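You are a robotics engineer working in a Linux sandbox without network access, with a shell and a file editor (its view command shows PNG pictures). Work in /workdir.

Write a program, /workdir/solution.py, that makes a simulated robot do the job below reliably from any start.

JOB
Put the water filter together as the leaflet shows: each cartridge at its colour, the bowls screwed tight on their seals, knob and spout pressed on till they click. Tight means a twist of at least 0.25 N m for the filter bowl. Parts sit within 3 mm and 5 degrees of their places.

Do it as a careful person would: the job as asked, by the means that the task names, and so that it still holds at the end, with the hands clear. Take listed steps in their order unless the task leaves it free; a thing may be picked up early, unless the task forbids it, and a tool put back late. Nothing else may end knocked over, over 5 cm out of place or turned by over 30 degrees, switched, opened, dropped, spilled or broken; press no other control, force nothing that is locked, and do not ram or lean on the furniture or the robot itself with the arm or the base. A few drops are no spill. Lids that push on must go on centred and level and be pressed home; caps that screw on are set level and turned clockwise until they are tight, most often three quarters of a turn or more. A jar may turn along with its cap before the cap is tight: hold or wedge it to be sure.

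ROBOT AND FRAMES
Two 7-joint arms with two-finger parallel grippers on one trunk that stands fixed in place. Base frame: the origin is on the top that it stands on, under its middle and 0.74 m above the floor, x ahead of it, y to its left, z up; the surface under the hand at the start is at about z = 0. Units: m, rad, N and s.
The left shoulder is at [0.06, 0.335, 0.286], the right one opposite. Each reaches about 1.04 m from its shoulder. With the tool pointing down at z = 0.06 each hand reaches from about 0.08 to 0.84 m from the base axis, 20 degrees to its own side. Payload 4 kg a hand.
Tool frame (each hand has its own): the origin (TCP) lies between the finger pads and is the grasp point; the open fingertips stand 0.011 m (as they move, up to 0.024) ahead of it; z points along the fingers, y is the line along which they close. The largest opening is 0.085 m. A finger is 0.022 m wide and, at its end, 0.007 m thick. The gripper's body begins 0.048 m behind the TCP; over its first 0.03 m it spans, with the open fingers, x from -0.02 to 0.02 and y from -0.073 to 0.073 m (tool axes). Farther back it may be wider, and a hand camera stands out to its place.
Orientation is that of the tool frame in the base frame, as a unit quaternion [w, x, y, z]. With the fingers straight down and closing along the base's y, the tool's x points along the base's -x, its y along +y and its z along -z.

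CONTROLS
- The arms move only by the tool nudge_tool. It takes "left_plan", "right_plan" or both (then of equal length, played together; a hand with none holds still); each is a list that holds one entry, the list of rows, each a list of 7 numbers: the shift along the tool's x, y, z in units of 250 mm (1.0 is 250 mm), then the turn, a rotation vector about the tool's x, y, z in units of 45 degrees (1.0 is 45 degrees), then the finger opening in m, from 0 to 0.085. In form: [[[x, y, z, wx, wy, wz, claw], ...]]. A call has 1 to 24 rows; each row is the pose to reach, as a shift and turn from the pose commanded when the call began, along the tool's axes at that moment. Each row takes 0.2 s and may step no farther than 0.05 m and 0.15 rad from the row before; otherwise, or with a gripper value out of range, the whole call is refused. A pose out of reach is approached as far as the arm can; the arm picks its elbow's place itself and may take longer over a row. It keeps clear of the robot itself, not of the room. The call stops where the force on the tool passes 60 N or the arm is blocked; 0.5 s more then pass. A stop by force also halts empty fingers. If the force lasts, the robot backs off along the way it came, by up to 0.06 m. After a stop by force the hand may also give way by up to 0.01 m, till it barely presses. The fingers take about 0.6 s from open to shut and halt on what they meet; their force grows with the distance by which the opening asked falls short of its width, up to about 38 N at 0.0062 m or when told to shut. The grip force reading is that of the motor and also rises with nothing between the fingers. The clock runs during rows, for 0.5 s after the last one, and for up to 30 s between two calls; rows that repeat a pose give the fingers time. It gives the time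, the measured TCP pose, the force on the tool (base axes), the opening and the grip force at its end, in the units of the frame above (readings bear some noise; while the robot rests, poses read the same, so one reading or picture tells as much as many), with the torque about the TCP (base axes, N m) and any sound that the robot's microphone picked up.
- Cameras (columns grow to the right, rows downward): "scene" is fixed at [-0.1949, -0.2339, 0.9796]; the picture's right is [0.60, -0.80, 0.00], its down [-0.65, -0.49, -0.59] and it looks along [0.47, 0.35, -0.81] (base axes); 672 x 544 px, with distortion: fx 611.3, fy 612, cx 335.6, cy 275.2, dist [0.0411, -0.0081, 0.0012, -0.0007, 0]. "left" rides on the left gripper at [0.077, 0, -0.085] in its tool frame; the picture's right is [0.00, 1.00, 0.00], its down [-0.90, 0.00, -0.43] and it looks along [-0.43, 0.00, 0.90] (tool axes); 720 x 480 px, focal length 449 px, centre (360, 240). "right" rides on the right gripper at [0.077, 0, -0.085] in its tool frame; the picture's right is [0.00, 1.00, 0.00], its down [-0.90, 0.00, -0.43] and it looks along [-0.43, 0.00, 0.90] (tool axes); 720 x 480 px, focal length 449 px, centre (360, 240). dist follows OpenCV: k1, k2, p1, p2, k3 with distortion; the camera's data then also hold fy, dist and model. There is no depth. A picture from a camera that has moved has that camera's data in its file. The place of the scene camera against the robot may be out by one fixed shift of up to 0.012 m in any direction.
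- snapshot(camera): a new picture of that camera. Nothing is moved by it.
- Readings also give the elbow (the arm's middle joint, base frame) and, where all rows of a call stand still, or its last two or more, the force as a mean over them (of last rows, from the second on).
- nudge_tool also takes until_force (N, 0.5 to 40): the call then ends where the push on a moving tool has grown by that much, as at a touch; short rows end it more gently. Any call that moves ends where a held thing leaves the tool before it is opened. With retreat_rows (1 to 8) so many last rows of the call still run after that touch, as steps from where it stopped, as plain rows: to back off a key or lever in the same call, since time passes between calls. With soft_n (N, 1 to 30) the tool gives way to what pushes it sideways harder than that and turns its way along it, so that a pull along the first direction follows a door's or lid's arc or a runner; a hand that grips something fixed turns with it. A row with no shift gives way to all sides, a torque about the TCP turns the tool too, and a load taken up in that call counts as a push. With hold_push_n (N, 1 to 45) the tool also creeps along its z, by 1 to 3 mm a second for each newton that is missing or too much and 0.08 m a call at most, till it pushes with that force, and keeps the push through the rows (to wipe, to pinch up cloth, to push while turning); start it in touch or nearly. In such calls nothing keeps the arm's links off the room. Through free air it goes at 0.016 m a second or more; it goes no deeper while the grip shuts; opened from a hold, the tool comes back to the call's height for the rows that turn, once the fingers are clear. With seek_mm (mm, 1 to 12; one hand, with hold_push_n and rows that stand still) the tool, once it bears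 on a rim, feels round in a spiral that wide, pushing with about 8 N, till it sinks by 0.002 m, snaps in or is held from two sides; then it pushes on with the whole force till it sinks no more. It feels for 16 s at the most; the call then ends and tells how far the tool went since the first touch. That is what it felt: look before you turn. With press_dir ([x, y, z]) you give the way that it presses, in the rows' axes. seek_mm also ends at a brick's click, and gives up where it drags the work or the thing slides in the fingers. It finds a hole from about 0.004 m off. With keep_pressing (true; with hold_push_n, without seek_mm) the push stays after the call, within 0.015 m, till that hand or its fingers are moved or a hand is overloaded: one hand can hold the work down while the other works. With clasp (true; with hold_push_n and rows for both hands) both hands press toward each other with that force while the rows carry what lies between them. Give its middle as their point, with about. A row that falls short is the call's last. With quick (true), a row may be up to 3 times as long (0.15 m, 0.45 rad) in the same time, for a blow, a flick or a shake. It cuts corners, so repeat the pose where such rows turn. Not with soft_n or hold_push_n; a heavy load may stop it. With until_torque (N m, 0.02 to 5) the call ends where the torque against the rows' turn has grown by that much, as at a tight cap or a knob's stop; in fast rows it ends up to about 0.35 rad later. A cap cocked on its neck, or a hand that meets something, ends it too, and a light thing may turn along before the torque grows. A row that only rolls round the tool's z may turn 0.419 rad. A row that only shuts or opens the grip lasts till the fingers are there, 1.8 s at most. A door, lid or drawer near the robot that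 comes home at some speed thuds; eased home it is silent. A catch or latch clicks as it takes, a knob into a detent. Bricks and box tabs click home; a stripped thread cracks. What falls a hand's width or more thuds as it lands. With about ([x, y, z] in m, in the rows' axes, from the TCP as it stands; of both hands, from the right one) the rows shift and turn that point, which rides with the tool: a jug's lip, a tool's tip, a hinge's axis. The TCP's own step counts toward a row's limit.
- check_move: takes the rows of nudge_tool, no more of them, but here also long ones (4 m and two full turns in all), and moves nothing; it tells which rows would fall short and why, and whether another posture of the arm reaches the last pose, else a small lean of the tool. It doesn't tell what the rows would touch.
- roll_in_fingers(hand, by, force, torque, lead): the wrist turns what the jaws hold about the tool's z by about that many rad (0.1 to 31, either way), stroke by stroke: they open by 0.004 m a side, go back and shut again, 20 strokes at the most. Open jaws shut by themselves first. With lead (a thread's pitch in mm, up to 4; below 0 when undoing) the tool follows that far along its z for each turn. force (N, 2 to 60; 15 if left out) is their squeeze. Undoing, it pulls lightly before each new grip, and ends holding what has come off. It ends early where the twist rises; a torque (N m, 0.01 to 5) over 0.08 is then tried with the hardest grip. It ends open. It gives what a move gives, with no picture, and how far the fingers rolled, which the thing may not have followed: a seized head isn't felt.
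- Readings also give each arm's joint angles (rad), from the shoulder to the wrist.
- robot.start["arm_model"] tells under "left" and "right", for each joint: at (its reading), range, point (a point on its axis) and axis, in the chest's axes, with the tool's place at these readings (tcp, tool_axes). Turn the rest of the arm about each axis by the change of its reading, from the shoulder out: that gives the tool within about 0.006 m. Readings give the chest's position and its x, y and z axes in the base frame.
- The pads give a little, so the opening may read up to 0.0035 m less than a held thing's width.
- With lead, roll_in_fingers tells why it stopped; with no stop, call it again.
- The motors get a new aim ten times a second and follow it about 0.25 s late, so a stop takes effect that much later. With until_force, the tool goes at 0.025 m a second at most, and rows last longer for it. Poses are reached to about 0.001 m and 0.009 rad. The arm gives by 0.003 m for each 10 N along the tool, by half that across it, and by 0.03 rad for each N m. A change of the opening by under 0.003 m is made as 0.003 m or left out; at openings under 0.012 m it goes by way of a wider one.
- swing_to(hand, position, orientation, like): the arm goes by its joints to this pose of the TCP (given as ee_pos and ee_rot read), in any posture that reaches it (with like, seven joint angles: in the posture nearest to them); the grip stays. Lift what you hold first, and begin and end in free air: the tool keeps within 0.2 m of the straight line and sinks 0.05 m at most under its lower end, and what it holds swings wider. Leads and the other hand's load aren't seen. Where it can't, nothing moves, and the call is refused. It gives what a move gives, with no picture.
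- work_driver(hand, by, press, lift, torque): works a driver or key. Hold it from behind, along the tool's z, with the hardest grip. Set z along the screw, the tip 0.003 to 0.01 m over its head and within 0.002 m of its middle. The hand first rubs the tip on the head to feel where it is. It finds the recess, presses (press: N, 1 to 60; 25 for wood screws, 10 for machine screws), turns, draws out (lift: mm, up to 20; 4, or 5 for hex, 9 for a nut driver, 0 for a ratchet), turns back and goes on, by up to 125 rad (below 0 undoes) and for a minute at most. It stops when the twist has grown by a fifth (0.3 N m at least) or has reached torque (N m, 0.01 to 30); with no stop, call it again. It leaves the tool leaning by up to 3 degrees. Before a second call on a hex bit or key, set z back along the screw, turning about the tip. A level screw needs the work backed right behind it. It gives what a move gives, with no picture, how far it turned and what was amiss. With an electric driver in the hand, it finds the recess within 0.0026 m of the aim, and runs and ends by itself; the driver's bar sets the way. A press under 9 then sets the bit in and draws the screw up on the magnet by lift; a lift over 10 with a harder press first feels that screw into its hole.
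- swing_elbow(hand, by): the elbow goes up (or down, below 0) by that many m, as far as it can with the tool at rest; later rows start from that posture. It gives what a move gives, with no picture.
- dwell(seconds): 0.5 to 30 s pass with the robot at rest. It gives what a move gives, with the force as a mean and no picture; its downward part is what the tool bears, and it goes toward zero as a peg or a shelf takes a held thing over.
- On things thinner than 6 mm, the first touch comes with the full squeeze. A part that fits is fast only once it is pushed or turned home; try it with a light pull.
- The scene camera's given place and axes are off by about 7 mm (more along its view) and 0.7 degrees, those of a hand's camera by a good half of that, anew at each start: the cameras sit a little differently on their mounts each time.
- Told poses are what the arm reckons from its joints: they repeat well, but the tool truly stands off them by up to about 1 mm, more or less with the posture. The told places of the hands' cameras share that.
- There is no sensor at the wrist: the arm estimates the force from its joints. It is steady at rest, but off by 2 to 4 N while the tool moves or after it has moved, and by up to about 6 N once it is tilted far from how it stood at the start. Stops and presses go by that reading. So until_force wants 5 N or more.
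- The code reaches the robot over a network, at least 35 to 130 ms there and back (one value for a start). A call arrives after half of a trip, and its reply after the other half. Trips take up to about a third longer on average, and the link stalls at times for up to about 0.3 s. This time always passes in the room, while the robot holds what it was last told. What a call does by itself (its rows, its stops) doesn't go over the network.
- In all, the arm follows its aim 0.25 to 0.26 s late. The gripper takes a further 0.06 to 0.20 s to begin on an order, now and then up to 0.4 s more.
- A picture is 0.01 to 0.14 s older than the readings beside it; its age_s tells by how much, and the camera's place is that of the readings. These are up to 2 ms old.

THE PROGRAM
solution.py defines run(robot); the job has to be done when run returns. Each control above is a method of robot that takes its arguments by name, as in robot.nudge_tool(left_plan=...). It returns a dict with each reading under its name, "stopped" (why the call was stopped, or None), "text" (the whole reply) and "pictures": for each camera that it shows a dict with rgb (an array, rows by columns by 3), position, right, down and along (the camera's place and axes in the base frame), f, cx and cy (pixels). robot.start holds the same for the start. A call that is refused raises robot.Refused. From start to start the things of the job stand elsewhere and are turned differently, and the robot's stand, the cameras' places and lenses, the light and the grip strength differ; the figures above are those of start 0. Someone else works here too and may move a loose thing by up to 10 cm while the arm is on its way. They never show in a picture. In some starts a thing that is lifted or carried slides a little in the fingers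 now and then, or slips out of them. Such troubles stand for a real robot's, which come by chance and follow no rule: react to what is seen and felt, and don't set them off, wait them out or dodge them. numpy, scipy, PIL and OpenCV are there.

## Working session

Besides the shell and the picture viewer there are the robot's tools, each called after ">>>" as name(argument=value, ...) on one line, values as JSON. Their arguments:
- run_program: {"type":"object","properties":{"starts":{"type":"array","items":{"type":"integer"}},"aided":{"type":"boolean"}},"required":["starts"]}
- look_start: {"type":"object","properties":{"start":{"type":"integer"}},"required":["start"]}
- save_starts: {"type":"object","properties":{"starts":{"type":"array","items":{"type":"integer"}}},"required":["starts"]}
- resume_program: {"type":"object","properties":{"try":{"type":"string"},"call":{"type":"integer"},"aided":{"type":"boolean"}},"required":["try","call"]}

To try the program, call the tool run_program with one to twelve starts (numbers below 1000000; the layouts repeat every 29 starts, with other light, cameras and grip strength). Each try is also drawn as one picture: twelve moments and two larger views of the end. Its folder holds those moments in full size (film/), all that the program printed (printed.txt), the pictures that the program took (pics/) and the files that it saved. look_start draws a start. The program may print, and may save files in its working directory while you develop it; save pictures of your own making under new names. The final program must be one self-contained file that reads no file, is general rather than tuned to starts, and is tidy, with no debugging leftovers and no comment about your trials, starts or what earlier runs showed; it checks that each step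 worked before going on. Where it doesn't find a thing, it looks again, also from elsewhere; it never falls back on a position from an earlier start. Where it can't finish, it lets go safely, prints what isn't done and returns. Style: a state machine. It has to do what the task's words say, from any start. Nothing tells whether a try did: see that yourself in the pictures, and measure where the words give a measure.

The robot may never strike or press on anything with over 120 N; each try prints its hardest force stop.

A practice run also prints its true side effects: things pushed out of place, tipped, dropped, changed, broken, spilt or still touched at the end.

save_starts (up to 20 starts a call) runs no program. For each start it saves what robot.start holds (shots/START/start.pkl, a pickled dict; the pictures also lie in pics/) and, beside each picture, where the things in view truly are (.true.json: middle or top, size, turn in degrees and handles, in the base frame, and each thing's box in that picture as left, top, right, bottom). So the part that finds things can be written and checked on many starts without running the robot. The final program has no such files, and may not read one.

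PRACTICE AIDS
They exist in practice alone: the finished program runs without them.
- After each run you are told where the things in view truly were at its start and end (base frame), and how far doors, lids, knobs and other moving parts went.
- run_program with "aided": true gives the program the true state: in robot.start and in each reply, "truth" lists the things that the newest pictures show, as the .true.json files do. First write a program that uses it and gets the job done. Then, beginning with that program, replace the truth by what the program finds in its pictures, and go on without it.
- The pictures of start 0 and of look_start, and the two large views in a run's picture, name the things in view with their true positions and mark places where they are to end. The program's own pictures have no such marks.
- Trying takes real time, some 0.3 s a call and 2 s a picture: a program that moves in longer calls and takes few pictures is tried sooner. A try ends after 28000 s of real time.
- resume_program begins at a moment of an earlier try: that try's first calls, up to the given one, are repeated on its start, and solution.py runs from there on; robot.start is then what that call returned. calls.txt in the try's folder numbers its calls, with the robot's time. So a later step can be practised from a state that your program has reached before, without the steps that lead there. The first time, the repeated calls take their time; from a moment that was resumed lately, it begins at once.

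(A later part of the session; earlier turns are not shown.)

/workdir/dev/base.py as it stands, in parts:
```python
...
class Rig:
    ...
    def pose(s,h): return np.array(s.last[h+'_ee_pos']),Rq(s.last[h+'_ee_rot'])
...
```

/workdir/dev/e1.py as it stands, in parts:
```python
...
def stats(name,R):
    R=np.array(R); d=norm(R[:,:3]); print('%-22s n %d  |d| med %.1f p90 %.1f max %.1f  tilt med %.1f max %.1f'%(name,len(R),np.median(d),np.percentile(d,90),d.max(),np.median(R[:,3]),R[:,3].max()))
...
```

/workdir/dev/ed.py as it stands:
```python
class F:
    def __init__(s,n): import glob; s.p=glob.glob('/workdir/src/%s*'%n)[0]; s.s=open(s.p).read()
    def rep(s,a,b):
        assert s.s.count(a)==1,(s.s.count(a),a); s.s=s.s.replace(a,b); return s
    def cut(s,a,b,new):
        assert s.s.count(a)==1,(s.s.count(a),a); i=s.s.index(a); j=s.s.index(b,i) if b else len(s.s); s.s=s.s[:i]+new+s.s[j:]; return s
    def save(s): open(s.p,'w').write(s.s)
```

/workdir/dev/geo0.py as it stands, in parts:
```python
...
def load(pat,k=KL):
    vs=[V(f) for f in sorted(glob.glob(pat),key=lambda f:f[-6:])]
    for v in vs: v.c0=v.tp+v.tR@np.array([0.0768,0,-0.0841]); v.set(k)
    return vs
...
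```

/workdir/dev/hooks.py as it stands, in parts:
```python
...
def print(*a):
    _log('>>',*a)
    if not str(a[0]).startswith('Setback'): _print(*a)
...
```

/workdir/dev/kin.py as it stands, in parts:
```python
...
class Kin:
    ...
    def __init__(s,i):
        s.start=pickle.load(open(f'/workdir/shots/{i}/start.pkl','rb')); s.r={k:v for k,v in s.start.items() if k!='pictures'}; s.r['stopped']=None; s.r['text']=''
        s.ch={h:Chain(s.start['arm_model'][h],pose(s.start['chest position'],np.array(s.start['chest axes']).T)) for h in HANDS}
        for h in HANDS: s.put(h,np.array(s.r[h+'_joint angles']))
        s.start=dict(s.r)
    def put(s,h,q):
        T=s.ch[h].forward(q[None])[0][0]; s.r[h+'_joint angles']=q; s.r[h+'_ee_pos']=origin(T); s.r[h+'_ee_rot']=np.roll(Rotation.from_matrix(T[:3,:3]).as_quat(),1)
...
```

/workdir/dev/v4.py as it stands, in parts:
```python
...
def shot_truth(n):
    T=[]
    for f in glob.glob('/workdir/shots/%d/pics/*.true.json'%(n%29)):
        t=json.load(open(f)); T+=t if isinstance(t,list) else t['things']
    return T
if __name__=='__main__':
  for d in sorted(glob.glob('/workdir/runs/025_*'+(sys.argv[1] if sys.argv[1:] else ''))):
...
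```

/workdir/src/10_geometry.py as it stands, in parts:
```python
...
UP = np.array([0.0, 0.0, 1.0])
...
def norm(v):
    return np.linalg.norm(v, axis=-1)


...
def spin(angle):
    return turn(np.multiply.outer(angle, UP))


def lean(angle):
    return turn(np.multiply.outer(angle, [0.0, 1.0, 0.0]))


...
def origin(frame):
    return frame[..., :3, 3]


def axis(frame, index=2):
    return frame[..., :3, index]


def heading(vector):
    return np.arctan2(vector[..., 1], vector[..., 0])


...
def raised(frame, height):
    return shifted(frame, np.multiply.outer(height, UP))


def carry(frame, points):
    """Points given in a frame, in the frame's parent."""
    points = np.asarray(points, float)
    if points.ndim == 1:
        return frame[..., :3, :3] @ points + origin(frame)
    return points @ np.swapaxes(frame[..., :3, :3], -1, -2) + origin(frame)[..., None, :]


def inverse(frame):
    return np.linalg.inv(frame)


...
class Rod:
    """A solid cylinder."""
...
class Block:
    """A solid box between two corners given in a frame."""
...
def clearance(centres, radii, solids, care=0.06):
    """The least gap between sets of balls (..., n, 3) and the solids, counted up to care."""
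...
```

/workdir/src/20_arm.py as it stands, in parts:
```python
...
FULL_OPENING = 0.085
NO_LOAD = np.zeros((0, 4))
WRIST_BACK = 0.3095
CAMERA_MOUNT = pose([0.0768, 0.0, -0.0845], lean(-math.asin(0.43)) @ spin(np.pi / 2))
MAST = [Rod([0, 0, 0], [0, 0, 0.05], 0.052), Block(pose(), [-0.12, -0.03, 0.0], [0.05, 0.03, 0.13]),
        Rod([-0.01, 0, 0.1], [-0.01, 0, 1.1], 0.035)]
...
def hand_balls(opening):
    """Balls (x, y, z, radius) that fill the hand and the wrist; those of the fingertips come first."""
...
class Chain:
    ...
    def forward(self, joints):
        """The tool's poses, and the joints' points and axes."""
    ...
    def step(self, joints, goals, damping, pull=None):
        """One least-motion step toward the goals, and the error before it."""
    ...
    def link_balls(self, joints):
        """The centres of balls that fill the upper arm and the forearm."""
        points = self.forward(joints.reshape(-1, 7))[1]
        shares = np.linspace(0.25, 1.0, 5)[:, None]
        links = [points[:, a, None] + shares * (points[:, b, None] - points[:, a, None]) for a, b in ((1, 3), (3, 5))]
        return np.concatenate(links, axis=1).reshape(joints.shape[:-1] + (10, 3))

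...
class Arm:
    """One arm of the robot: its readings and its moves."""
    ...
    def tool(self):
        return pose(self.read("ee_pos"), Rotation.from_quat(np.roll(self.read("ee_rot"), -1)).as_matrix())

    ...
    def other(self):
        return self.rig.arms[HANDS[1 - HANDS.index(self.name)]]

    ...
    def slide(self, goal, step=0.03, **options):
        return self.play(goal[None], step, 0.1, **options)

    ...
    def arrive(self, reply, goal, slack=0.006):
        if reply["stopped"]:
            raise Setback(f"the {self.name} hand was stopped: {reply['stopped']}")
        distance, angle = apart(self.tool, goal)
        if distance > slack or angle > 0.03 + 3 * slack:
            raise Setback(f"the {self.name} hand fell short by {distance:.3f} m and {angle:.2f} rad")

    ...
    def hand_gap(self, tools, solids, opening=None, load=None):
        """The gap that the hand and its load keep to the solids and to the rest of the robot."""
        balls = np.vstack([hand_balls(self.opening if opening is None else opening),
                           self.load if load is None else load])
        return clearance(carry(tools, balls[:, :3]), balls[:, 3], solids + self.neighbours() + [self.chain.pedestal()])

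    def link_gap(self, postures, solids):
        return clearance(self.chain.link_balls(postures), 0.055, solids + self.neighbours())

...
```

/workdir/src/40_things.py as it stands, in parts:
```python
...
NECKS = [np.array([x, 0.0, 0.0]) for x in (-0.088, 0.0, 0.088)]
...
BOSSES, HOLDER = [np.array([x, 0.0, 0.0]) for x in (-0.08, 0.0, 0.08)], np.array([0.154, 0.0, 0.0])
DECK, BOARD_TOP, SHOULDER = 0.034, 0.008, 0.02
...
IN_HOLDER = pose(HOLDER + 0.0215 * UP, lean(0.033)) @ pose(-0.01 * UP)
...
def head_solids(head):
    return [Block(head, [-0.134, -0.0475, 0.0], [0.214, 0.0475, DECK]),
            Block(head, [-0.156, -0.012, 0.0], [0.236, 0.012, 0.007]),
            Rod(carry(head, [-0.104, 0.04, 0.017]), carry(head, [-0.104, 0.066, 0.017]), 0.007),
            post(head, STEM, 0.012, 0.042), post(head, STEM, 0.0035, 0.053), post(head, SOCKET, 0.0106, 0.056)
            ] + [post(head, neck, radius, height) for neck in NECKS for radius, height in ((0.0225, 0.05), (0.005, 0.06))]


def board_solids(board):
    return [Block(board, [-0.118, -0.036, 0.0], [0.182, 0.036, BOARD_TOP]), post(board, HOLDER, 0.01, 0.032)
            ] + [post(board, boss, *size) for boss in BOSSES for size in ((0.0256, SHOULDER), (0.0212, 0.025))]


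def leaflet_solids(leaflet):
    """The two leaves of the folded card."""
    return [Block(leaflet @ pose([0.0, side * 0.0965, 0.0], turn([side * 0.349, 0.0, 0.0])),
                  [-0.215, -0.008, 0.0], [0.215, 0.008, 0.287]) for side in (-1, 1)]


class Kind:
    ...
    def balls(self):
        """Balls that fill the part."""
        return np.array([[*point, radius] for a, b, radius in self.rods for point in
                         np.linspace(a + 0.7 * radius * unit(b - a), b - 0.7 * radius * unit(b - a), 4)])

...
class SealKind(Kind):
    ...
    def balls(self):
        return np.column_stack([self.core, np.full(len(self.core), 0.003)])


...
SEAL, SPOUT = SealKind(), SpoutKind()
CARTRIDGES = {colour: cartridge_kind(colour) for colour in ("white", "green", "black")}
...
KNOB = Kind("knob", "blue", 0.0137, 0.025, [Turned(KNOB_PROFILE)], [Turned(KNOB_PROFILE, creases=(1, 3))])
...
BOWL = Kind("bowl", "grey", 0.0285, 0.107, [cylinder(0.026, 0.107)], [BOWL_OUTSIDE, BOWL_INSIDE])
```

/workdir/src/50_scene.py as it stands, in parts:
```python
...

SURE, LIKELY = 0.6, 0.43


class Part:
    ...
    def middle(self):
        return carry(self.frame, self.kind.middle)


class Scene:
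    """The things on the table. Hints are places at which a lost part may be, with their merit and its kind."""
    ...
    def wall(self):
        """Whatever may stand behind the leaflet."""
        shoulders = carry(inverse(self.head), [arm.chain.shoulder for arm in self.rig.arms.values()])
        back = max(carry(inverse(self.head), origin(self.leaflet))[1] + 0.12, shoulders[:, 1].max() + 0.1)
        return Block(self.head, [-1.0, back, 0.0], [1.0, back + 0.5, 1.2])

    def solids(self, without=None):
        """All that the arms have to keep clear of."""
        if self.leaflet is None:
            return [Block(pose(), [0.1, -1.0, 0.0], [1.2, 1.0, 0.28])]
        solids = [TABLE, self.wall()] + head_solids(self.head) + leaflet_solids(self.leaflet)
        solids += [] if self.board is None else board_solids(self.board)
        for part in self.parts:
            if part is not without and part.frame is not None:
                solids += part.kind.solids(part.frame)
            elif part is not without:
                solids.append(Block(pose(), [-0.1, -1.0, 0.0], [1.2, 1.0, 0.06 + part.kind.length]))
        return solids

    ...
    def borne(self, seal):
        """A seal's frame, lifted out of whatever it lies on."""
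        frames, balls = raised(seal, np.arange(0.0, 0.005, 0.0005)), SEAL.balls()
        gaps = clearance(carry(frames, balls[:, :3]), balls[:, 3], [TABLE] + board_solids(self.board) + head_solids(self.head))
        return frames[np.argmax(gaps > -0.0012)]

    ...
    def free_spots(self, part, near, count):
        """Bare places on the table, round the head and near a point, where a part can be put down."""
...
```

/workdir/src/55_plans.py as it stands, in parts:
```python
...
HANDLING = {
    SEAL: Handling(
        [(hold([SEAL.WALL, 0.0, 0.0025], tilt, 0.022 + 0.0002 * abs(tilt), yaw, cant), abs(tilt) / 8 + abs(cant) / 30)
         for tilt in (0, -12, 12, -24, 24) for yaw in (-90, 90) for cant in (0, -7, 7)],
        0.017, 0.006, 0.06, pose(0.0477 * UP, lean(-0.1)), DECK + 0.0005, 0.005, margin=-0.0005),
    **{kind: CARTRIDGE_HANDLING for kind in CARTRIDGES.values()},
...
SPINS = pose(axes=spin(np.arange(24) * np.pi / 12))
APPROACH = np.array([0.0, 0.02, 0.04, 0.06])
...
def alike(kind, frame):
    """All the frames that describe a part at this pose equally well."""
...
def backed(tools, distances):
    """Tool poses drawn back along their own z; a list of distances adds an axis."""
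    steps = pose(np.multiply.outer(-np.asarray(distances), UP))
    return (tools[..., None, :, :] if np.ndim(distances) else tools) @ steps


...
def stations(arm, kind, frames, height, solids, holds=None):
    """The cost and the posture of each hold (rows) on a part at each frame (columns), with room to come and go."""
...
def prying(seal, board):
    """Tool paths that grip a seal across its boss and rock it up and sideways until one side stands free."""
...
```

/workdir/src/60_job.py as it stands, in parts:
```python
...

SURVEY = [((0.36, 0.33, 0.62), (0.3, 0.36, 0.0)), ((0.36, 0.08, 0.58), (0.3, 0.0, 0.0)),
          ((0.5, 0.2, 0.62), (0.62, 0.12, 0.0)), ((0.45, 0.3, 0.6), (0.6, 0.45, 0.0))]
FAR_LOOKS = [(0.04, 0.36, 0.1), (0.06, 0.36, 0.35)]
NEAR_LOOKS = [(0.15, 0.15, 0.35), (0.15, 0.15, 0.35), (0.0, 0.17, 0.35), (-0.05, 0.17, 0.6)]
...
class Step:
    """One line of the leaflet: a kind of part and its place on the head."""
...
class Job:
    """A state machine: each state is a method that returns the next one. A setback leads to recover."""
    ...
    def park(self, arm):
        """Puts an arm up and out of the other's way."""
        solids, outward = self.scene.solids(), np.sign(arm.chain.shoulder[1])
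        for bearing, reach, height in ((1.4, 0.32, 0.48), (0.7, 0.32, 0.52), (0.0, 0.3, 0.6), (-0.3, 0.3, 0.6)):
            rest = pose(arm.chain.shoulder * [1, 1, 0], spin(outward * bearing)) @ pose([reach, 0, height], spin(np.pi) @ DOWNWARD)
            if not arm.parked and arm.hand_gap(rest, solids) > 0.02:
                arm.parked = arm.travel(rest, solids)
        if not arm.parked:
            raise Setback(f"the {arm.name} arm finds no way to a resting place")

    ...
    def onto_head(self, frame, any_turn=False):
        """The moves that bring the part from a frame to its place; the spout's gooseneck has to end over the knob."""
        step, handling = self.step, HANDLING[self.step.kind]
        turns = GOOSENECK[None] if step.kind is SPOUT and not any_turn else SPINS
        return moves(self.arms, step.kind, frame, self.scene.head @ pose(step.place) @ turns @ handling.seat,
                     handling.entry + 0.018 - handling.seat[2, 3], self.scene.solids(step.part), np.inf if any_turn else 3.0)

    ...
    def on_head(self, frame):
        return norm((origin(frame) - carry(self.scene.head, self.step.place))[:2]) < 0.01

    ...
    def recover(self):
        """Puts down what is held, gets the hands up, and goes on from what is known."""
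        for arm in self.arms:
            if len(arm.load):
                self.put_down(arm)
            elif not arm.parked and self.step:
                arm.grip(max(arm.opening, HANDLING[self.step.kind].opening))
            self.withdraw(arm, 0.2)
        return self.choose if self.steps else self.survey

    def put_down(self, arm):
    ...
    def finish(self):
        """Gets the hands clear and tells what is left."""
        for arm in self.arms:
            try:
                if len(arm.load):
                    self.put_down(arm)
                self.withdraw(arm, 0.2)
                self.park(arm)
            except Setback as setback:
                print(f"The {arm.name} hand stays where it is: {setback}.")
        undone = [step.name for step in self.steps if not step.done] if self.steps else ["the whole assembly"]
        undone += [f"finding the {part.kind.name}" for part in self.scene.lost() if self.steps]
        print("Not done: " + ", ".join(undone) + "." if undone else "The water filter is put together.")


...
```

```bash
cd /workdir/dev; cat > w4.py <<'E'
from v4 import *
H={}
for d in sorted(glob.glob('/workdir/runs/0*/meta.pkl')):
    n=int(d.split('start')[1].split('/')[0])%29
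    try: M=pickle.load(open(d,'rb'))
    except Exception: continue
    if M and M[-1].get('heads'): H[n]=list(M[-1]['heads'].values())[0]
for n in range(29):
    l=[t for t in shot_truth(n) if t['name']=='leaflet'][0]
    print(n,l['centre'],l['yaw'],(origin(H[n]).round(3),np.degrees(heading(axis(H[n],0))).round(1),carry(inverse(H[n]),l['centre']).round(3)) if n in H else None)
pickle.dump(H,open('heads.pkl','wb'))
E
python w4.py; ls ../runs | tr '\n' ' '
```

```text
0 [0.627, 0.27, 0.133] -97.0 (array([ 0.396,  0.24 , -0.   ]), np.float64(-90.1), array([-0.03 ,  0.231,  0.133]))
1 [0.637, 0.226, 0.133] -98.0 (array([ 0.395,  0.14 , -0.   ]), np.float64(-89.8), array([-0.085,  0.242,  0.133]))
2 [0.648, 0.191, 0.133] -83.0 (array([ 0.395,  0.189, -0.001]), np.float64(-90.0), array([-0.002,  0.253,  0.134]))
3 [0.654, 0.239, 0.133] -87.0 (array([ 0.395,  0.19 , -0.   ]), np.float64(-89.4), array([-0.046,  0.26 ,  0.133]))
4 [0.603, 0.069, 0.133] -97.0 (array([ 0.394,  0.09 , -0.   ]), np.float64(-90.0), array([0.02 , 0.209, 0.133]))
5 [0.665, 0.073, 0.133] -88.0 (array([ 0.395,  0.14 , -0.001]), np.float64(-90.1), array([0.067, 0.27 , 0.134]))
6 [0.568, 0.175, 0.133] -78.0 (array([ 0.345,  0.14 , -0.001]), np.float64(-90.2), array([-0.036,  0.223,  0.134]))
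7 [0.629, 0.124, 0.133] -79.0 (array([ 0.396,  0.14 , -0.001]), np.float64(-89.7), array([0.017, 0.233, 0.134]))
8 [0.598, 0.139, 0.133] -78.0 (array([0.395, 0.141, 0.   ]), np.float64(-89.9), array([0.003, 0.203, 0.133]))
9 [0.647, 0.103, 0.133] -86.0 (array([ 0.395,  0.14 , -0.   ]), np.float64(-90.1), array([0.037, 0.252, 0.133]))
10 [0.592, 0.135, 0.133] -90.0 (array([ 0.344,  0.24 , -0.001]), np.float64(-89.9), array([0.105, 0.248, 0.134]))
11 [0.572, 0.075, 0.133] -95.0 (array([ 0.345,  0.14 , -0.   ]), np.float64(-90.1), array([0.064, 0.227, 0.133]))
12 [0.653, -0.015, 0.133] -91.0 (array([ 0.394,  0.14 , -0.   ]), np.float64(-89.3), array([0.159, 0.257, 0.133]))
13 [0.627, 0.164, 0.133] -92.0 (array([ 0.394,  0.141, -0.001]), np.float64(-89.9), array([-0.022,  0.233,  0.134]))
14 [0.602, 0.199, 0.133] -95.0 (array([ 0.395,  0.14 , -0.001]), np.float64(-90.0), array([-0.059,  0.207,  0.134]))
15 [0.641, 0.221, 0.133] -85.0 (array([ 0.395,  0.241, -0.   ]), np.float64(-90.0), array([0.021, 0.246, 0.133]))
16 [0.523, 0.31, 0.133] 3.0 (array([ 0.509,  0.045, -0.   ]), np.float64(-0.2), array([0.014, 0.265, 0.133]))
17 [0.538, 0.022, 0.133] -98.0 (array([ 0.344,  0.091, -0.   ]), np.float64(-90.0), array([0.068, 0.194, 0.133]))
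18 [0.612, 0.123, 0.133] -91.0 (array([ 0.346,  0.189, -0.001]), np.float64(-90.1), array([0.065, 0.267, 0.134]))
19 [0.528, 0.04, 0.133] -84.0 (array([0.296, 0.091, 0.   ]), np.float64(-89.5), array([0.053, 0.232, 0.133]))
20 [0.484, -0.302, 0.133] 179.0 (array([ 0.59 , -0.045, -0.   ]), np.float64(-179.7), array([0.108, 0.256, 0.133]))
21 [0.629, 0.155, 0.133] -93.0 (array([ 0.396,  0.14 , -0.001]), np.float64(-90.0), array([-0.015,  0.234,  0.134]))
22 [0.621, 0.114, 0.133] -92.0 (array([ 0.396,  0.14 , -0.   ]), np.float64(-90.1), array([0.026, 0.225, 0.133]))
23 [0.583, 0.112, 0.133] -97.0 (array([ 0.344,  0.091, -0.001]), np.float64(-90.0), array([-0.021,  0.239,  0.134]))
24 [0.623, -0.099, 0.133] -93.0 None
25 [0.639, 0.115, 0.133] -89.0 None
26 [0.613, 0.123, 0.133] -99.0 None
27 [0.633, 0.153, 0.133] -91.0 None
28 [0.651, 0.166, 0.133] -94.0 None
003_start0 004_start0 005_start0 006_start0 007_start0 008_start29 009_start29 010_start58 011_start58 012_start58 013_start58 014_start58 015_start58 016_start58 017_start58 018_start58 019_start58 020_start58 021_start58 022_start58 023_start58 024_start58 025_start102 025_start103 025_start106 025_start107 025_start110 025_start111 025_start114 025_start115 025_start88 025_start90 025_start93 025_start97 026_start116 026_start117 027_start116 028_start116 028_start117 029_start116 029_start117 030_start116 030_start117 030_start118 030_start119 030_start121 030_start122 031_start145 031_start146 031_start147 031_start148 031_start149 031_start150 031_start151 031_start152 031_start153 031_start154 031_start155 031_start156 032_start157 032_start158 032_start159 032_start160 032_start161 032_start162 032_start163 032_start164 032_start165 032_start166 032_start167 032_start168 033_start16 034_start20 
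```

```bash
cd /workdir/dev; cat > e_a.py <<'E'
from ed import F
F('20').rep('''NO_LOAD = np.zeros((0, 4))
''','''NO_LOAD = np.zeros((0, 4))
LINK_RADII = np.array([0.055] * 4 + [0.064] + [0.055] * 5)
''').rep('self.chain.link_balls(postures), 0.055, solids','self.chain.link_balls(postures), LINK_RADII, solids').save()
F('50').rep('''    def solids(self, without=None):
        """All that the arms have to keep clear of."""
        if self.leaflet is None:
            return [Block(pose(), [0.1, -1.0, 0.0], [1.2, 1.0, 0.28])]
''','''    def unknown_room(self):
        """Before the table is seen: the space above it, and a wall on every side at which no arm shows that there is none."""
        arms = self.rig.arms.values()
        beside = max(arm.chain.shoulder[1] for arm in arms) + ELBOW_ROOM
        walls = [Block(pose(axes=spin(bearing)), [distance, -1.0, 0.0], [distance + 0.5, 1.0, 1.2])
                 for bearing, distance in ((0.0, 0.68), (np.pi / 2, beside), (-np.pi / 2, beside))]
        return [Block(pose(), [0.1, -1.0, 0.0], [1.2, 1.0, 0.28])] + [
            wall for wall in walls if all(min(arm.hand_gap(arm.tool, [wall]), arm.link_gap(arm.joints, [wall])) > -0.015
                                          for arm in arms)]

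    def solids(self, without=None):
        """All that the arms have to keep clear of."""
        if self.leaflet is None:
            return self.unknown_room()
''').rep('shoulders[:, 1].max() + 0.1)','shoulders[:, 1].max() + ELBOW_ROOM)').rep('SURE, LIKELY = 0.6, 0.43\n','SURE, LIKELY = 0.6, 0.43\nELBOW_ROOM = 0.1\n').save()
F('60').cut('SURVEY = [','FAR_LOOKS','''SURVEY = [((0.38, 0.28, 0.62), (0.32, 0.34, 0.0)), ((0.36, 0.08, 0.58), (0.3, 0.0, 0.0)),
          ((0.5, 0.2, 0.62), (0.62, 0.12, 0.0)), ((0.45, 0.27, 0.6), (0.6, 0.45, 0.0))]
RESTS = [(1.4, 0.32, 0.48), (0.7, 0.32, 0.52), (0.0, 0.32, 0.5), (-0.1, 0.32, 0.5), (-0.2, 0.32, 0.5), (-0.35, 0.32, 0.52)]
''').cut('        for bearing, reach, height in ((1.4','            rest = pose','        for bearing, reach, height in RESTS:\n'
).rep('''        return self.choose if self.steps else self.survey
''','''        return self.choose if self.steps else self.survey if self.scene.leaflet is None else self.take_stock
''').save()
E
python e_a.py; cat > sim.py <<'E'
# whole job on the kinematic robot with vision replaced by the truth
from kin import *
from v4 import shot_truth
import lib as L
KINDS={k.name:k for k in [SEAL,*CARTRIDGES.values(),BOWL,KNOB,SPOUT]}
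HEADS=pickle.load(open('/workdir/dev/heads.pkl','rb'))
def world(n,rng=None):
    T=list({(t['name'],tuple(t['centre'])):t for t in shot_truth(n)}.values()); W={'parts':[]}
    get=lambda s:[t for t in T if s in t['name']]
    l=get('leaflet')[0]; W['leaflet']=pose(np.array(l['centre'])*[1,1,0],spin(np.radians(l['yaw'])))
    sp=get('spout')[0]; b=pose(np.array(sp['centre'])*[1,1,0],spin(np.radians(sp['yaw']-90)))@pose([-.154-.031,0,0])
    if get('board'): t=get('board')[0]; b=pose(np.array(t['centre'])*[1,1,0],spin(np.radians(t['yaw'])))@pose([-.032,0,0])
    W['board']=b
    P=[(SEAL,b@pose(x+SHOULDER*UP)) for x in BOSSES]
    for c,k in CARTRIDGES.items(): P.append((k,pose(np.array(get(c)[0]['centre'])*[1,1,0])))
    for t in get('bowl'):
        c=np.array(t['centre'])
        P.append((BOWL,(pose(c*[1,1,0]+BOWL.radius*UP,spin(np.radians(t['yaw']+90))@lean(-np.pi/2)) if 60<t['tilt']<120 else pose(c,lean(np.radians(t['tilt']))))@pose(-BOWL.middle)))
    P.append((KNOB,pose(np.array(get('knob')[0]['centre'])*[1,1,0]) if get('knob') else b@pose([.23,-.03,0])))
    P.append((SPOUT,b@IN_HOLDER)); W['parts']=P
    if n in HEADS: W['head']=HEADS[n]
    else:
        C=[pose([x,y,0],spin(-np.pi/2)) for x in (.345,.395) for y in (.09,.14,.19,.24)]
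        W['head']=max(C,key=lambda H:min(clearance(carry(f,k.balls()[:,:3]),k.balls()[:,3],head_solids(H)) for k,f in P)-.05*abs(carry(inverse(H),origin(b))[0]))
    if rng is not None:
        i=rng.integers(3,10); k,f=P[i]
        for _ in range(50):
            c=carry(f,k.middle)*[1,1,0]; a=rng.uniform(0,7); g=pose(c+rng.uniform(.04,.1)*np.array([np.cos(a),np.sin(a),0]),spin(rng.normal()*.6))@pose(-c)@f
            S=head_solids(W['head'])+board_solids(b)+leaflet_solids(W['leaflet'])+MAST+[s for j,(q,h) in enumerate(P) if j!=i for s in q.solids(h)]+[Rod([.06,y,0],[.06,y,.3],.06) for y in(-.335,.335)]
            if clearance(carry(g,k.balls()[:,:3]),k.balls()[:,3],S)>.01 and carry(g,k.middle)[0]>0: P[i]=(k,g); break
    return W
class FV:
    def __init__(s,arm): s.arm=arm; s.camera=arm.tool@CAMERA_MOUNT
    def shows(s,p,m): return np.ones(len(p),bool)
    def move(s,c): pass
def simulate(n,seed=None,verbose=False,edit=None):
    W=world(n,None if seed is None else np.random.default_rng(seed))
    if edit: edit(W)
    k=Kin(n); j=Job(k); out=[]; S=j.scene; stats=dict(wall=1,hand=1)
    Arm.snapshot=lambda s:FV(s)
    L.find_head=lambda v:W['head']; L.find_leaflet=lambda v,h:W['leaflet']; L.fit=lambda v,s,f,*a,**kk:(W['head'],1.)
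    L.neck_colours=lambda v,h:dict(zip(('white','green','black'),NECKS))
    def update(s,views):
        if s.board is None:
            s.board=W['board']
            for p,(q,f) in zip(s.parts,W['parts']): p.frame=f
    Scene.update=update; Scene.follow_board=lambda s,v:None
    L.measure=lambda v,kind,f,s:(1.,f,True); L.in_sight=lambda *a:0; L.fit_in_hand=lambda v,t,kind,f:f; L.sits=lambda *a:True; L.hangs=lambda *a:False
    def say(*a):
        out.append(a[0])
        if verbose: print('   >>',*a)
    L.print=say
    real=Block(W['head'],[-1.5,.394,0],[1.5,1,1.2]); put=k.put
    def watch(h,q):
        q0=k.r[h+'_joint angles']; Q=np.linspace(q0,q,8) if watch.swing else q[None]; put(h,q); c=k.ch[h]
        stats['wall']=min(stats['wall'],clearance(c.link_balls(Q),.055,[real]).min())
        B=hand_balls(.085); stats['hand']=min(stats['hand'],clearance(carry(c.forward(Q)[0],B[:,:3]),B[:,3],[real]).min())
    watch.swing=False; k.put=watch
    def feel(s,goal,force=6):
        short=0.012 if state[0]=='lower' else 0.008 if state[0] in('screw','snap_on') and s.opening==0 else 0
        s.arrive(s.slide(raised(goal,short),0.004),raised(goal,short)); return short
    Arm.feel=feel; state=['']
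    f=j.survey; bad=0; t0=time.process_time(); notes=[]
    while f and bad<4:
        state[0]=f.__name__; t1=time.process_time()
        k.width=HANDLING[j.step.kind].width if j.step and state[0] in('pick','bring','lower') else 0
        try:
            g=f()
            if state[0]=='plan':
                m=j.move; note='%s %s tilt %.0f %s cpu %.0f'%(j.step.name,m.arm.name,np.degrees(np.arctan2(-m.grasp[0,2],-m.grasp[2,2])),'' if j.on_head(m.target) else 'STAGING',time.process_time()-t1)
                if verbose: print('  ',note)
                if not j.on_head(m.target): notes.append('staged '+j.step.kind.name)
            f=g
        except Setback as e:
            say('%s: %s'%(state[0],e)); bad+=1
            if j.step: j.step.part.troubles+=1
            f=j.recover
    print(n,seed,'t %.0f cpu %.0f swings %d wall %.3f hand %.3f'%(k.r['clock'],time.process_time()-t0,k.swings,stats['wall'],stats['hand']),notes,[o for o in out if 'put together' not in o],flush=True)
    return j
if __name__=='__main__':
    for a in sys.argv[1:]:
        if a!='-v': simulate(*[int(x) for x in a.split(':')],verbose='-v' in sys.argv)
E
export OMP_NUM_THREADS=1 OPENBLAS_NUM_THREADS=1; (timeout 550 python sim.py -v 16 > /tmp/s16 2>&1 &  timeout 550 python sim.py -v 20 > /tmp/s20 2>&1; wait); cat /tmp/s16 /tmp/s20
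```

```text
   seal at the black neck left tilt 7  cpu 1
   seal at the green neck right tilt 7  cpu 1
   seal at the white neck right tilt 7  cpu 1
   black cartridge at the black neck left tilt -0  cpu 1
   green cartridge at the green neck left tilt -15  cpu 1
   white cartridge at the white neck left tilt -0  cpu 1
   >> plan: no hand can bring the bowl to its place
   >> plan: no hand can bring the bowl to its place
   >> plan: no hand can bring the bowl to its place
   bowl at the black neck right tilt -30  cpu 0
   >> plan: no hand can bring the bowl to its place
16 None t 369 cpu 18 swings 21 wall 0.037 hand 0.034 [] ['plan: no hand can bring the bowl to its place', 'plan: no hand can bring the bowl to its place', 'plan: no hand can bring the bowl to its place', 'plan: no hand can bring the bowl to its place']
   seal at the white neck left tilt 7  cpu 0
   seal at the green neck left tilt 7  cpu 0
   seal at the black neck left tilt 7  cpu 0
   white cartridge at the white neck left tilt -45  cpu 0
   green cartridge at the green neck left tilt 30  cpu 0
   black cartridge at the black neck left tilt -30  cpu 0
   bowl at the white neck left tilt 90  cpu 0
   bowl at the green neck right tilt -50  cpu 0
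   bowl at the black neck left tilt 75  cpu 0
   knob left tilt -0  cpu 0
   spout left tilt -0  cpu 0
   >> The water filter is put together.
20 None t 509 cpu 16 swings 30 wall 0.051 hand 0.035 [] []
```

```bash
cd /workdir/dev; cat > w5.py <<'E'
from sim import *
W=world(16); k=Kin(16); j=Job(k); S=j.scene; S.head,S.leaflet,S.board=W['head'],W['leaflet'],W['board']
for p,(q,f) in zip(S.parts,W['parts']): p.frame=f
for i in range(3):
    S.parts[3+i].frame=S.head@pose(NECKS[i]+DECK*UP); S.parts[i].frame=S.head@pose(NECKS[i]+DECK*UP)
H=HANDLING[BOWL]
for p in S.parts[6:9]:
    print('bowl',p.middle.round(3),axis(p.frame).round(2))
    for arm in j.arms:
        c,_=stations(arm,BOWL,alike(BOWL,p.frame),.05,S.solids(p))
        for h in range(len(c)):
            if np.isfinite(c[h]).any(): print('  ',arm.name,'hold z %.3f tilt %.0f'%(H.holds[h][2,3],np.degrees(np.arctan2(-H.holds[h][0,2],-H.holds[h][2,2]))),{i:round(c[h,i],1) for i in np.flatnonzero(np.isfinite(c[h]))})
    print('  spots',[s.round(2) for s in S.free_spots(p,p.middle,6)])
for nk in NECKS:
  for arm in j.arms:
    c,_=stations(arm,BOWL,S.head@pose(nk)@SPINS@H.seat,H.entry+.018-H.seat[2,3],[s for s in S.solids(None) if norm((s.middle-carry(S.head,nk))[:2])>.03 or s.bound>.07 or s.middle[2]<.05])
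    print(nk,arm.name,[(round(np.degrees(np.arctan2(-H.holds[h][0,2],-H.holds[h][2,2]))),int(np.isfinite(c[h]).sum())) for h in range(len(c))])
E
python w5.py 2>&1 | sed 's/np.float64//g; s/np.int64//g'
```

```text
bowl [ 0.668 -0.269  0.028] [-0.03 -1.    0.  ]
   right hold z 0.089 tilt -15 {(11): (3.6), (12): (1.0), (13): (2.4)}
   right hold z 0.087 tilt -30 {(12): (0.8)}
   right hold z 0.083 tilt -40 {(12): (1.0)}
   right hold z 0.072 tilt 50 {(0): (1.1)}
   right hold z 0.072 tilt -50 {(12): (1.1)}
   right hold z 0.085 tilt 50 {(0): (1.1)}
   right hold z 0.085 tilt -50 {(12): (1.1)}
   right hold z 0.085 tilt 62 {(0): (1.1)}
   right hold z 0.085 tilt -62 {(12): (1.1)}
   right hold z 0.085 tilt 75 {(0): (0.9)}
   right hold z 0.085 tilt -75 {(12): (0.9)}
   right hold z 0.060 tilt 90 {(0): (0.6)}
   right hold z 0.060 tilt -90 {(12): (0.6)}
  spots [array([ 0.85, -0.08, -0.  ]), array([ 0.89, -0.2 , -0.  ]), array([ 0.25, -0.07, -0.  ]), array([ 0.25, -0.19, -0.  ]), array([ 0.21,  0.05, -0.  ]), array([ 0.21,  0.17, -0.  ])]
bowl [0.781 0.087 0.028] [0.26 0.97 0.  ]
  spots [array([ 0.85,  0.16, -0.  ]), array([ 0.85, -0.04, -0.  ]), array([ 0.89, -0.16, -0.  ]), array([ 0.25, -0.03, -0.  ]), array([ 0.25,  0.09, -0.  ]), array([ 0.25, -0.15, -0.  ])]
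bowl [0.982 0.056 0.028] [-0.85 -0.53  0.  ]
  spots [array([ 0.93,  0.04, -0.  ]), array([ 0.89, -0.08, -0.  ]), array([ 0.93,  0.16, -0.  ]), array([ 0.89, -0.2 , -0.  ]), array([ 0.25, -0.03, -0.  ]), array([ 0.25,  0.09, -0.  ])]
[-0.088  0.     0.   ] left [(0, 23), (15, 22), (-15, 24), (30, 22), (-30, 24), (40, 17), (-40, 15), (50, 9), (-50, 8), (50, 13), (-50, 12), (62, 6), (-62, 7), (75, 3), (-75, 3), (90, 2), (-90, 0), (130, 0), (-130, 0), (180, 0)]
[-0.088  0.     0.   ] right [(0, 23), (15, 23), (-15, 23), (30, 20), (-30, 19), (40, 17), (-40, 14), (50, 10), (-50, 9), (50, 13), (-50, 11), (62, 9), (-62, 9), (75, 1), (-75, 3), (90, 2), (-90, 0), (130, 0), (-130, 0), (180, 0)]
[0. 0. 0.] left [(0, 23), (15, 23), (-15, 23), (30, 19), (-30, 18), (40, 15), (-40, 12), (50, 5), (-50, 3), (50, 13), (-50, 11), (62, 4), (-62, 3), (75, 0), (-75, 0), (90, 0), (-90, 0), (130, 0), (-130, 0), (180, 0)]
[0. 0. 0.] right [(0, 23), (15, 23), (-15, 23), (30, 16), (-30, 16), (40, 15), (-40, 13), (50, 7), (-50, 5), (50, 13), (-50, 9), (62, 10), (-62, 6), (75, 2), (-75, 3), (90, 2), (-90, 0), (130, 0), (-130, 0), (180, 0)]
[0.088 0.    0.   ] left [(0, 23), (15, 21), (-15, 20), (30, 15), (-30, 14), (40, 14), (-40, 12), (50, 5), (-50, 2), (50, 10), (-50, 9), (62, 6), (-62, 2), (75, 0), (-75, 0), (90, 0), (-90, 0), (130, 0), (-130, 0), (180, 0)]
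[0.088 0.    0.   ] right [(0, 23), (15, 14), (-15, 13), (30, 13), (-30, 13), (40, 13), (-40, 12), (50, 9), (-50, 3), (50, 12), (-50, 7), (62, 10), (-62, 3), (75, 2), (-75, 1), (90, 0), (-90, 0), (130, 0), (-130, 0), (180, 0)]
```

```bash
cd /workdir/dev; cat > e_a.py <<'E'
from ed import F
F('55').rep('''                    (0.03, 130, 0, 2.0), (0.018, 180, 0, 2.0)),''','''                    (0.03, 130, 0, 2.0), (0.018, 180, 0, 2.0), (0.092, 22, 0.006, 2.2), (0.09, 35, 0.012, 2.2),
                    (0.085, 60, 0.012, 2.2), (0.07, 85, 0.012, 2.6)),''').save()
E
python e_a.py; python w5.py 2>&1 | sed 's/np.float64//g; s/np.int64//g' | grep -v "^\[" | tail -12
```

```text
   right hold z 0.091 tilt 60 {(0): (0.0), (1): (1.0), (23): (1.9)}
   right hold z 0.091 tilt -60 {(11): (1.9), (12): (0.0), (13): (1.0)}
   right hold z 0.071 tilt 85 {(0): (0.0), (1): (0.4), (2): (2.2), (23): (1.4)}
   right hold z 0.071 tilt -85 {(11): (1.4), (12): (0.0), (13): (0.4), (14): (2.2)}
  spots [array([ 0.85, -0.08, -0.  ]), array([ 0.89, -0.2 , -0.  ]), array([ 0.25, -0.07, -0.  ]), array([ 0.25, -0.19, -0.  ]), array([ 0.21,  0.05, -0.  ]), array([ 0.21,  0.17, -0.  ])]
bowl [0.781 0.087 0.028] [0.26 0.97 0.  ]
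   left hold z 0.071 tilt 85 {(22): (2.2), (23): (0.7)}
   left hold z 0.071 tilt -85 {(10): (2.2), (11): (0.7)}
  spots [array([ 0.85,  0.16, -0.  ]), array([ 0.85, -0.04, -0.  ]), array([ 0.89, -0.16, -0.  ]), array([ 0.25, -0.03, -0.  ]), array([ 0.25,  0.09, -0.  ]), array([ 0.25, -0.15, -0.  ])]
bowl [0.982 0.056 0.028] [-0.85 -0.53  0.  ]
   right hold z 0.100 tilt -35 {(11): (3.3), (12): (1.5), (13): (2.4)}
  spots [array([ 0.93,  0.04, -0.  ]), array([ 0.89, -0.08, -0.  ]), array([ 0.93,  0.16, -0.  ]), array([ 0.89, -0.2 , -0.  ]), array([ 0.25, -0.03, -0.  ]), array([ 0.25,  0.09, -0.  ])]
```

```bash
cd /workdir/dev; export OMP_NUM_THREADS=1 OPENBLAS_NUM_THREADS=1; (timeout 570 python sim.py -v 16 > /tmp/s16 2>&1 ; timeout 400 python sim.py $(seq 0 12) >> /tmp/s16 2>&1 ) &  timeout 550 python sim.py $(seq 13 15) $(seq 17 28) > /tmp/s20 2>&1; wait; cat /tmp/s16 /tmp/s20
```

```text
   seal at the black neck left tilt 7  cpu 1
   seal at the green neck right tilt 7  cpu 1
   seal at the white neck right tilt 7  cpu 1
   black cartridge at the black neck left tilt -0  cpu 1
   green cartridge at the green neck left tilt -15  cpu 1
   white cartridge at the white neck left tilt -0  cpu 1
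   bowl at the black neck left tilt 85 STAGING cpu 1
   bowl at the black neck left tilt 30  cpu 0
   bowl at the green neck right tilt -15  cpu 0
   bowl at the white neck right tilt -35  cpu 0
   knob right tilt 30  cpu 0
   spout left tilt -30  cpu 0
   >> The water filter is put together.
16 None t 534 cpu 21 swings 28 wall 0.037 hand 0.034 ['staged bowl'] []
0 None t 672 cpu 27 swings 66 wall 0.060 hand 0.060 ['staged bowl'] []
1 None t 598 cpu 22 swings 54 wall 0.060 hand 0.060 [] []
2 None t 727 cpu 24 swings 91 wall 0.060 hand 0.060 ['staged bowl'] []
3 None t 305 cpu 11 swings 44 wall 0.060 hand 0.060 [] ['loosen: no hand can get at the seal', 'loosen: no hand can get at the seal', 'loosen: no hand can get at the seal', 'loosen: no hand can get at the seal']
4 None t 646 cpu 24 swings 69 wall 0.060 hand 0.060 [] []
5 None t 586 cpu 21 swings 34 wall 0.060 hand 0.060 [] []
6 None t 663 cpu 22 swings 57 wall 0.060 hand 0.060 [] []
7 None t 676 cpu 22 swings 69 wall 0.060 hand 0.060 [] []
8 None t 640 cpu 25 swings 60 wall 0.060 hand 0.060 ['staged bowl'] []
9 None t 647 cpu 25 swings 56 wall 0.060 hand 0.060 ['staged bowl'] []
10 None t 314 cpu 11 swings 47 wall 0.060 hand 0.049 [] ['loosen: no hand can get at the seal', 'loosen: no hand can get at the seal', 'loosen: no hand can get at the seal', 'loosen: no hand can get at the seal']
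11 None t 631 cpu 24 swings 50 wall 0.060 hand 0.060 [] []
12 None t 650 cpu 25 swings 59 wall 0.052 hand 0.059 ['staged bowl'] []
13 None t 720 cpu 24 swings 88 wall 0.060 hand 0.060 ['staged bowl'] []
14 None t 664 cpu 22 swings 80 wall 0.060 hand 0.060 [] []
15 None t 715 cpu 21 swings 88 wall 0.060 hand 0.060 [] []
17 None t 309 cpu 12 swings 36 wall 0.060 hand 0.060 [] ['loosen: no hand can get at the seal', 'loosen: no hand can get at the seal', 'loosen: no hand can get at the seal', 'loosen: no hand can get at the seal']
18 None t 611 cpu 20 swings 56 wall 0.060 hand 0.046 [] []
19 None t 227 cpu 9 swings 32 wall 0.060 hand 0.060 [] ['loosen: no hand can get at the seal', 'loosen: no hand can get at the seal', 'loosen: no hand can get at the seal', 'loosen: no hand can get at the seal']
20 None t 508 cpu 17 swings 30 wall 0.045 hand 0.035 [] []
21 None t 721 cpu 23 swings 88 wall 0.060 hand 0.060 [] []
22 None t 741 cpu 25 swings 90 wall 0.060 hand 0.060 ['staged bowl'] []
23 None t 816 cpu 28 swings 108 wall 0.060 hand 0.060 ['staged bowl', 'staged bowl'] []
24 None t 264 cpu 12 swings 22 wall 0.060 hand 0.060 [] ['loosen: no hand can get at the seal', 'loosen: no hand can get at the seal', 'loosen: no hand can get at the seal', 'loosen: no hand can get at the seal']
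25 None t 690 cpu 26 swings 79 wall 0.060 hand 0.060 ['staged bowl'] []
26 None t 646 cpu 23 swings 76 wall 0.060 hand 0.060 [] []
27 None t 612 cpu 26 swings 62 wall 0.060 hand 0.060 ['staged bowl'] []
28 None t 666 cpu 25 swings 61 wall 0.060 hand 0.060 ['staged bowl'] []
```

```bash
cd /workdir/dev; cat > w6.py <<'E'
from sim import *
for n in map(int,sys.argv[1:]):
    W=world(n); k=Kin(n); j=Job(k); S=j.scene; S.head,S.leaflet,S.board=W['head'],W['leaflet'],W['board']
    for p,(q,f) in zip(S.parts,W['parts']): p.frame=f
    print(n,'head',origin(S.head).round(3),'board',origin(S.board).round(3),[(p.kind.name[:5],p.middle[:2].round(2).tolist()) for p in S.parts[3:]])
    for part in S.parts[:3]:
        j.step=Step('s',SEAL,NECKS[1]); j.step.part=part
        flat = pose(origin(part.frame) * [1, 1, 0] + SHOULDER * UP)
        paths, costs = prying(flat, S.board)
        poses = np.concatenate([paths, backed(paths[:, 0], APPROACH), raised(paths[:, -1:], 0.04)], axis=1)
        for arm in j.arms:
            arm.other.parked=False
            strain,_=arm.strain(poses,S.solids(part),0.07); I=[i for i in np.argsort(strain+costs) if np.isfinite(strain[i])]
            ok=[bool(next(j.onto_head(S.borne(paths[i][-1]@inverse(inverse(flat)@paths[i][0]))),None)) for i in I[:10]]
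            g=arm.hand_gap(poses,S.solids(part),0.07).min(axis=1)
            print('  seal',origin(flat).round(3),arm.name,'hand ok',(g>.002).sum(),'options',len(I),'follow-up',np.array(ok,int))
E
python w6.py 3 10 17 19 24
```

```text
3 head [ 0.395  0.19  -0.   ] board [0.286 0.201 0.   ] [('white', [0.5, 0.35]), ('green', [0.42, 0.45]), ('black', [0.27, 0.41]), ('bowl', [0.15, 0.01]), ('bowl', [0.34, -0.09]), ('bowl', [0.25, -0.19]), ('knob', [0.19, 0.09]), ('spout', [0.28, 0.04])]
  seal [0.292 0.281 0.02 ] left hand ok 58 options 0 follow-up []
  seal [0.292 0.281 0.02 ] right hand ok 53 options 0 follow-up []
  seal [0.286 0.201 0.02 ] left hand ok 32 options 0 follow-up []
  seal [0.286 0.201 0.02 ] right hand ok 32 options 2 follow-up [1 1]
  seal [0.281 0.121 0.02 ] left hand ok 20 options 0 follow-up []
  seal [0.281 0.121 0.02 ] right hand ok 20 options 3 follow-up [1 1 1]
10 head [ 0.344  0.24  -0.001] board [0.215 0.327 0.   ] [('white', [0.46, 0.55]), ('green', [0.26, 0.57]), ('black', [0.35, 0.48]), ('bowl', [0.28, -0.05]), ('bowl', [0.42, 0.01]), ('bowl', [0.28, -0.21]), ('knob', [0.13, 0.06]), ('spout', [0.18, 0.17])]
  seal [0.232 0.405 0.02 ] left hand ok 67 options 0 follow-up []
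  seal [0.232 0.405 0.02 ] right hand ok 60 options 0 follow-up []
  seal [0.215 0.327 0.02 ] left hand ok 23 options 0 follow-up []
  seal [0.215 0.327 0.02 ] right hand ok 21 options 4 follow-up [1 1 1 1]
  seal [0.199 0.249 0.02 ] left hand ok 22 options 0 follow-up []
  seal [0.199 0.249 0.02 ] right hand ok 20 options 6 follow-up [1 1 1 1 1 1]
17 head [ 0.344  0.091 -0.   ] board [0.232 0.153 0.   ] [('white', [0.28, 0.33]), ('green', [0.42, 0.36]), ('black', [0.13, 0.21]), ('bowl', [0.22, -0.29]), ('bowl', [0.51, -0.3]), ('bowl', [0.37, -0.39]), ('knob', [0.18, -0.08]), ('spout', [0.24, -0.0])]
  seal [0.231 0.233 0.02 ] left hand ok 25 options 0 follow-up []
  seal [0.231 0.233 0.02 ] right hand ok 20 options 5 follow-up [1 1 1 1 1]
  seal [0.232 0.153 0.02 ] left hand ok 19 options 0 follow-up []
  seal [0.232 0.153 0.02 ] right hand ok 19 options 0 follow-up []
  seal [0.234 0.073 0.02 ] left hand ok 18 options 0 follow-up []
  seal [0.234 0.073 0.02 ] right hand ok 18 options 1 follow-up [1]
19 head [0.296 0.091 0.   ] board [0.177 0.047 0.   ] [('white', [0.29, 0.4]), ('green', [0.18, 0.42]), ('black', [0.03, 0.19]), ('bowl', [0.17, -0.26]), ('bowl', [0.37, -0.27]), ('bowl', [0.24, -0.39]), ('knob', [0.14, -0.18]), ('spout', [0.17, -0.11])]
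  seal [0.18  0.127 0.02 ] left hand ok 50 options 0 follow-up []
  seal [0.18  0.127 0.02 ] right hand ok 46 options 12 follow-up [1 1 1 1 1 1 1 1 1 1]
  seal [0.177 0.047 0.02 ] left hand ok 20 options 0 follow-up []
  seal [0.177 0.047 0.02 ] right hand ok 20 options 0 follow-up []
  seal [ 0.175 -0.033  0.02 ] left hand ok 8 options 0 follow-up []
  seal [ 0.175 -0.033  0.02 ] right hand ok 8 options 0 follow-up []
24 head [0.345 0.09  0.   ] board [0.224 0.024 0.   ] [('white', [0.48, 0.13]), ('green', [0.55, 0.31]), ('black', [0.4, 0.17]), ('bowl', [0.23, -0.34]), ('bowl', [0.44, -0.38]), ('bowl', [0.42, -0.52]), ('knob', [0.23, -0.21]), ('spout', [0.25, -0.13])]
  seal [0.212 0.103 0.02 ] left hand ok 98 options 2 follow-up [1 1]
  seal [0.212 0.103 0.02 ] right hand ok 94 options 25 follow-up [1 1 1 1 1 1 1 1 1 1]
  seal [0.224 0.024 0.02 ] left hand ok 42 options 0 follow-up []
  seal [0.224 0.024 0.02 ] right hand ok 42 options 4 follow-up [1 1 1 1]
  seal [ 0.235 -0.056  0.02 ] left hand ok 18 options 0 follow-up []
  seal [ 0.235 -0.056  0.02 ] right hand ok 18 options 0 follow-up []
```

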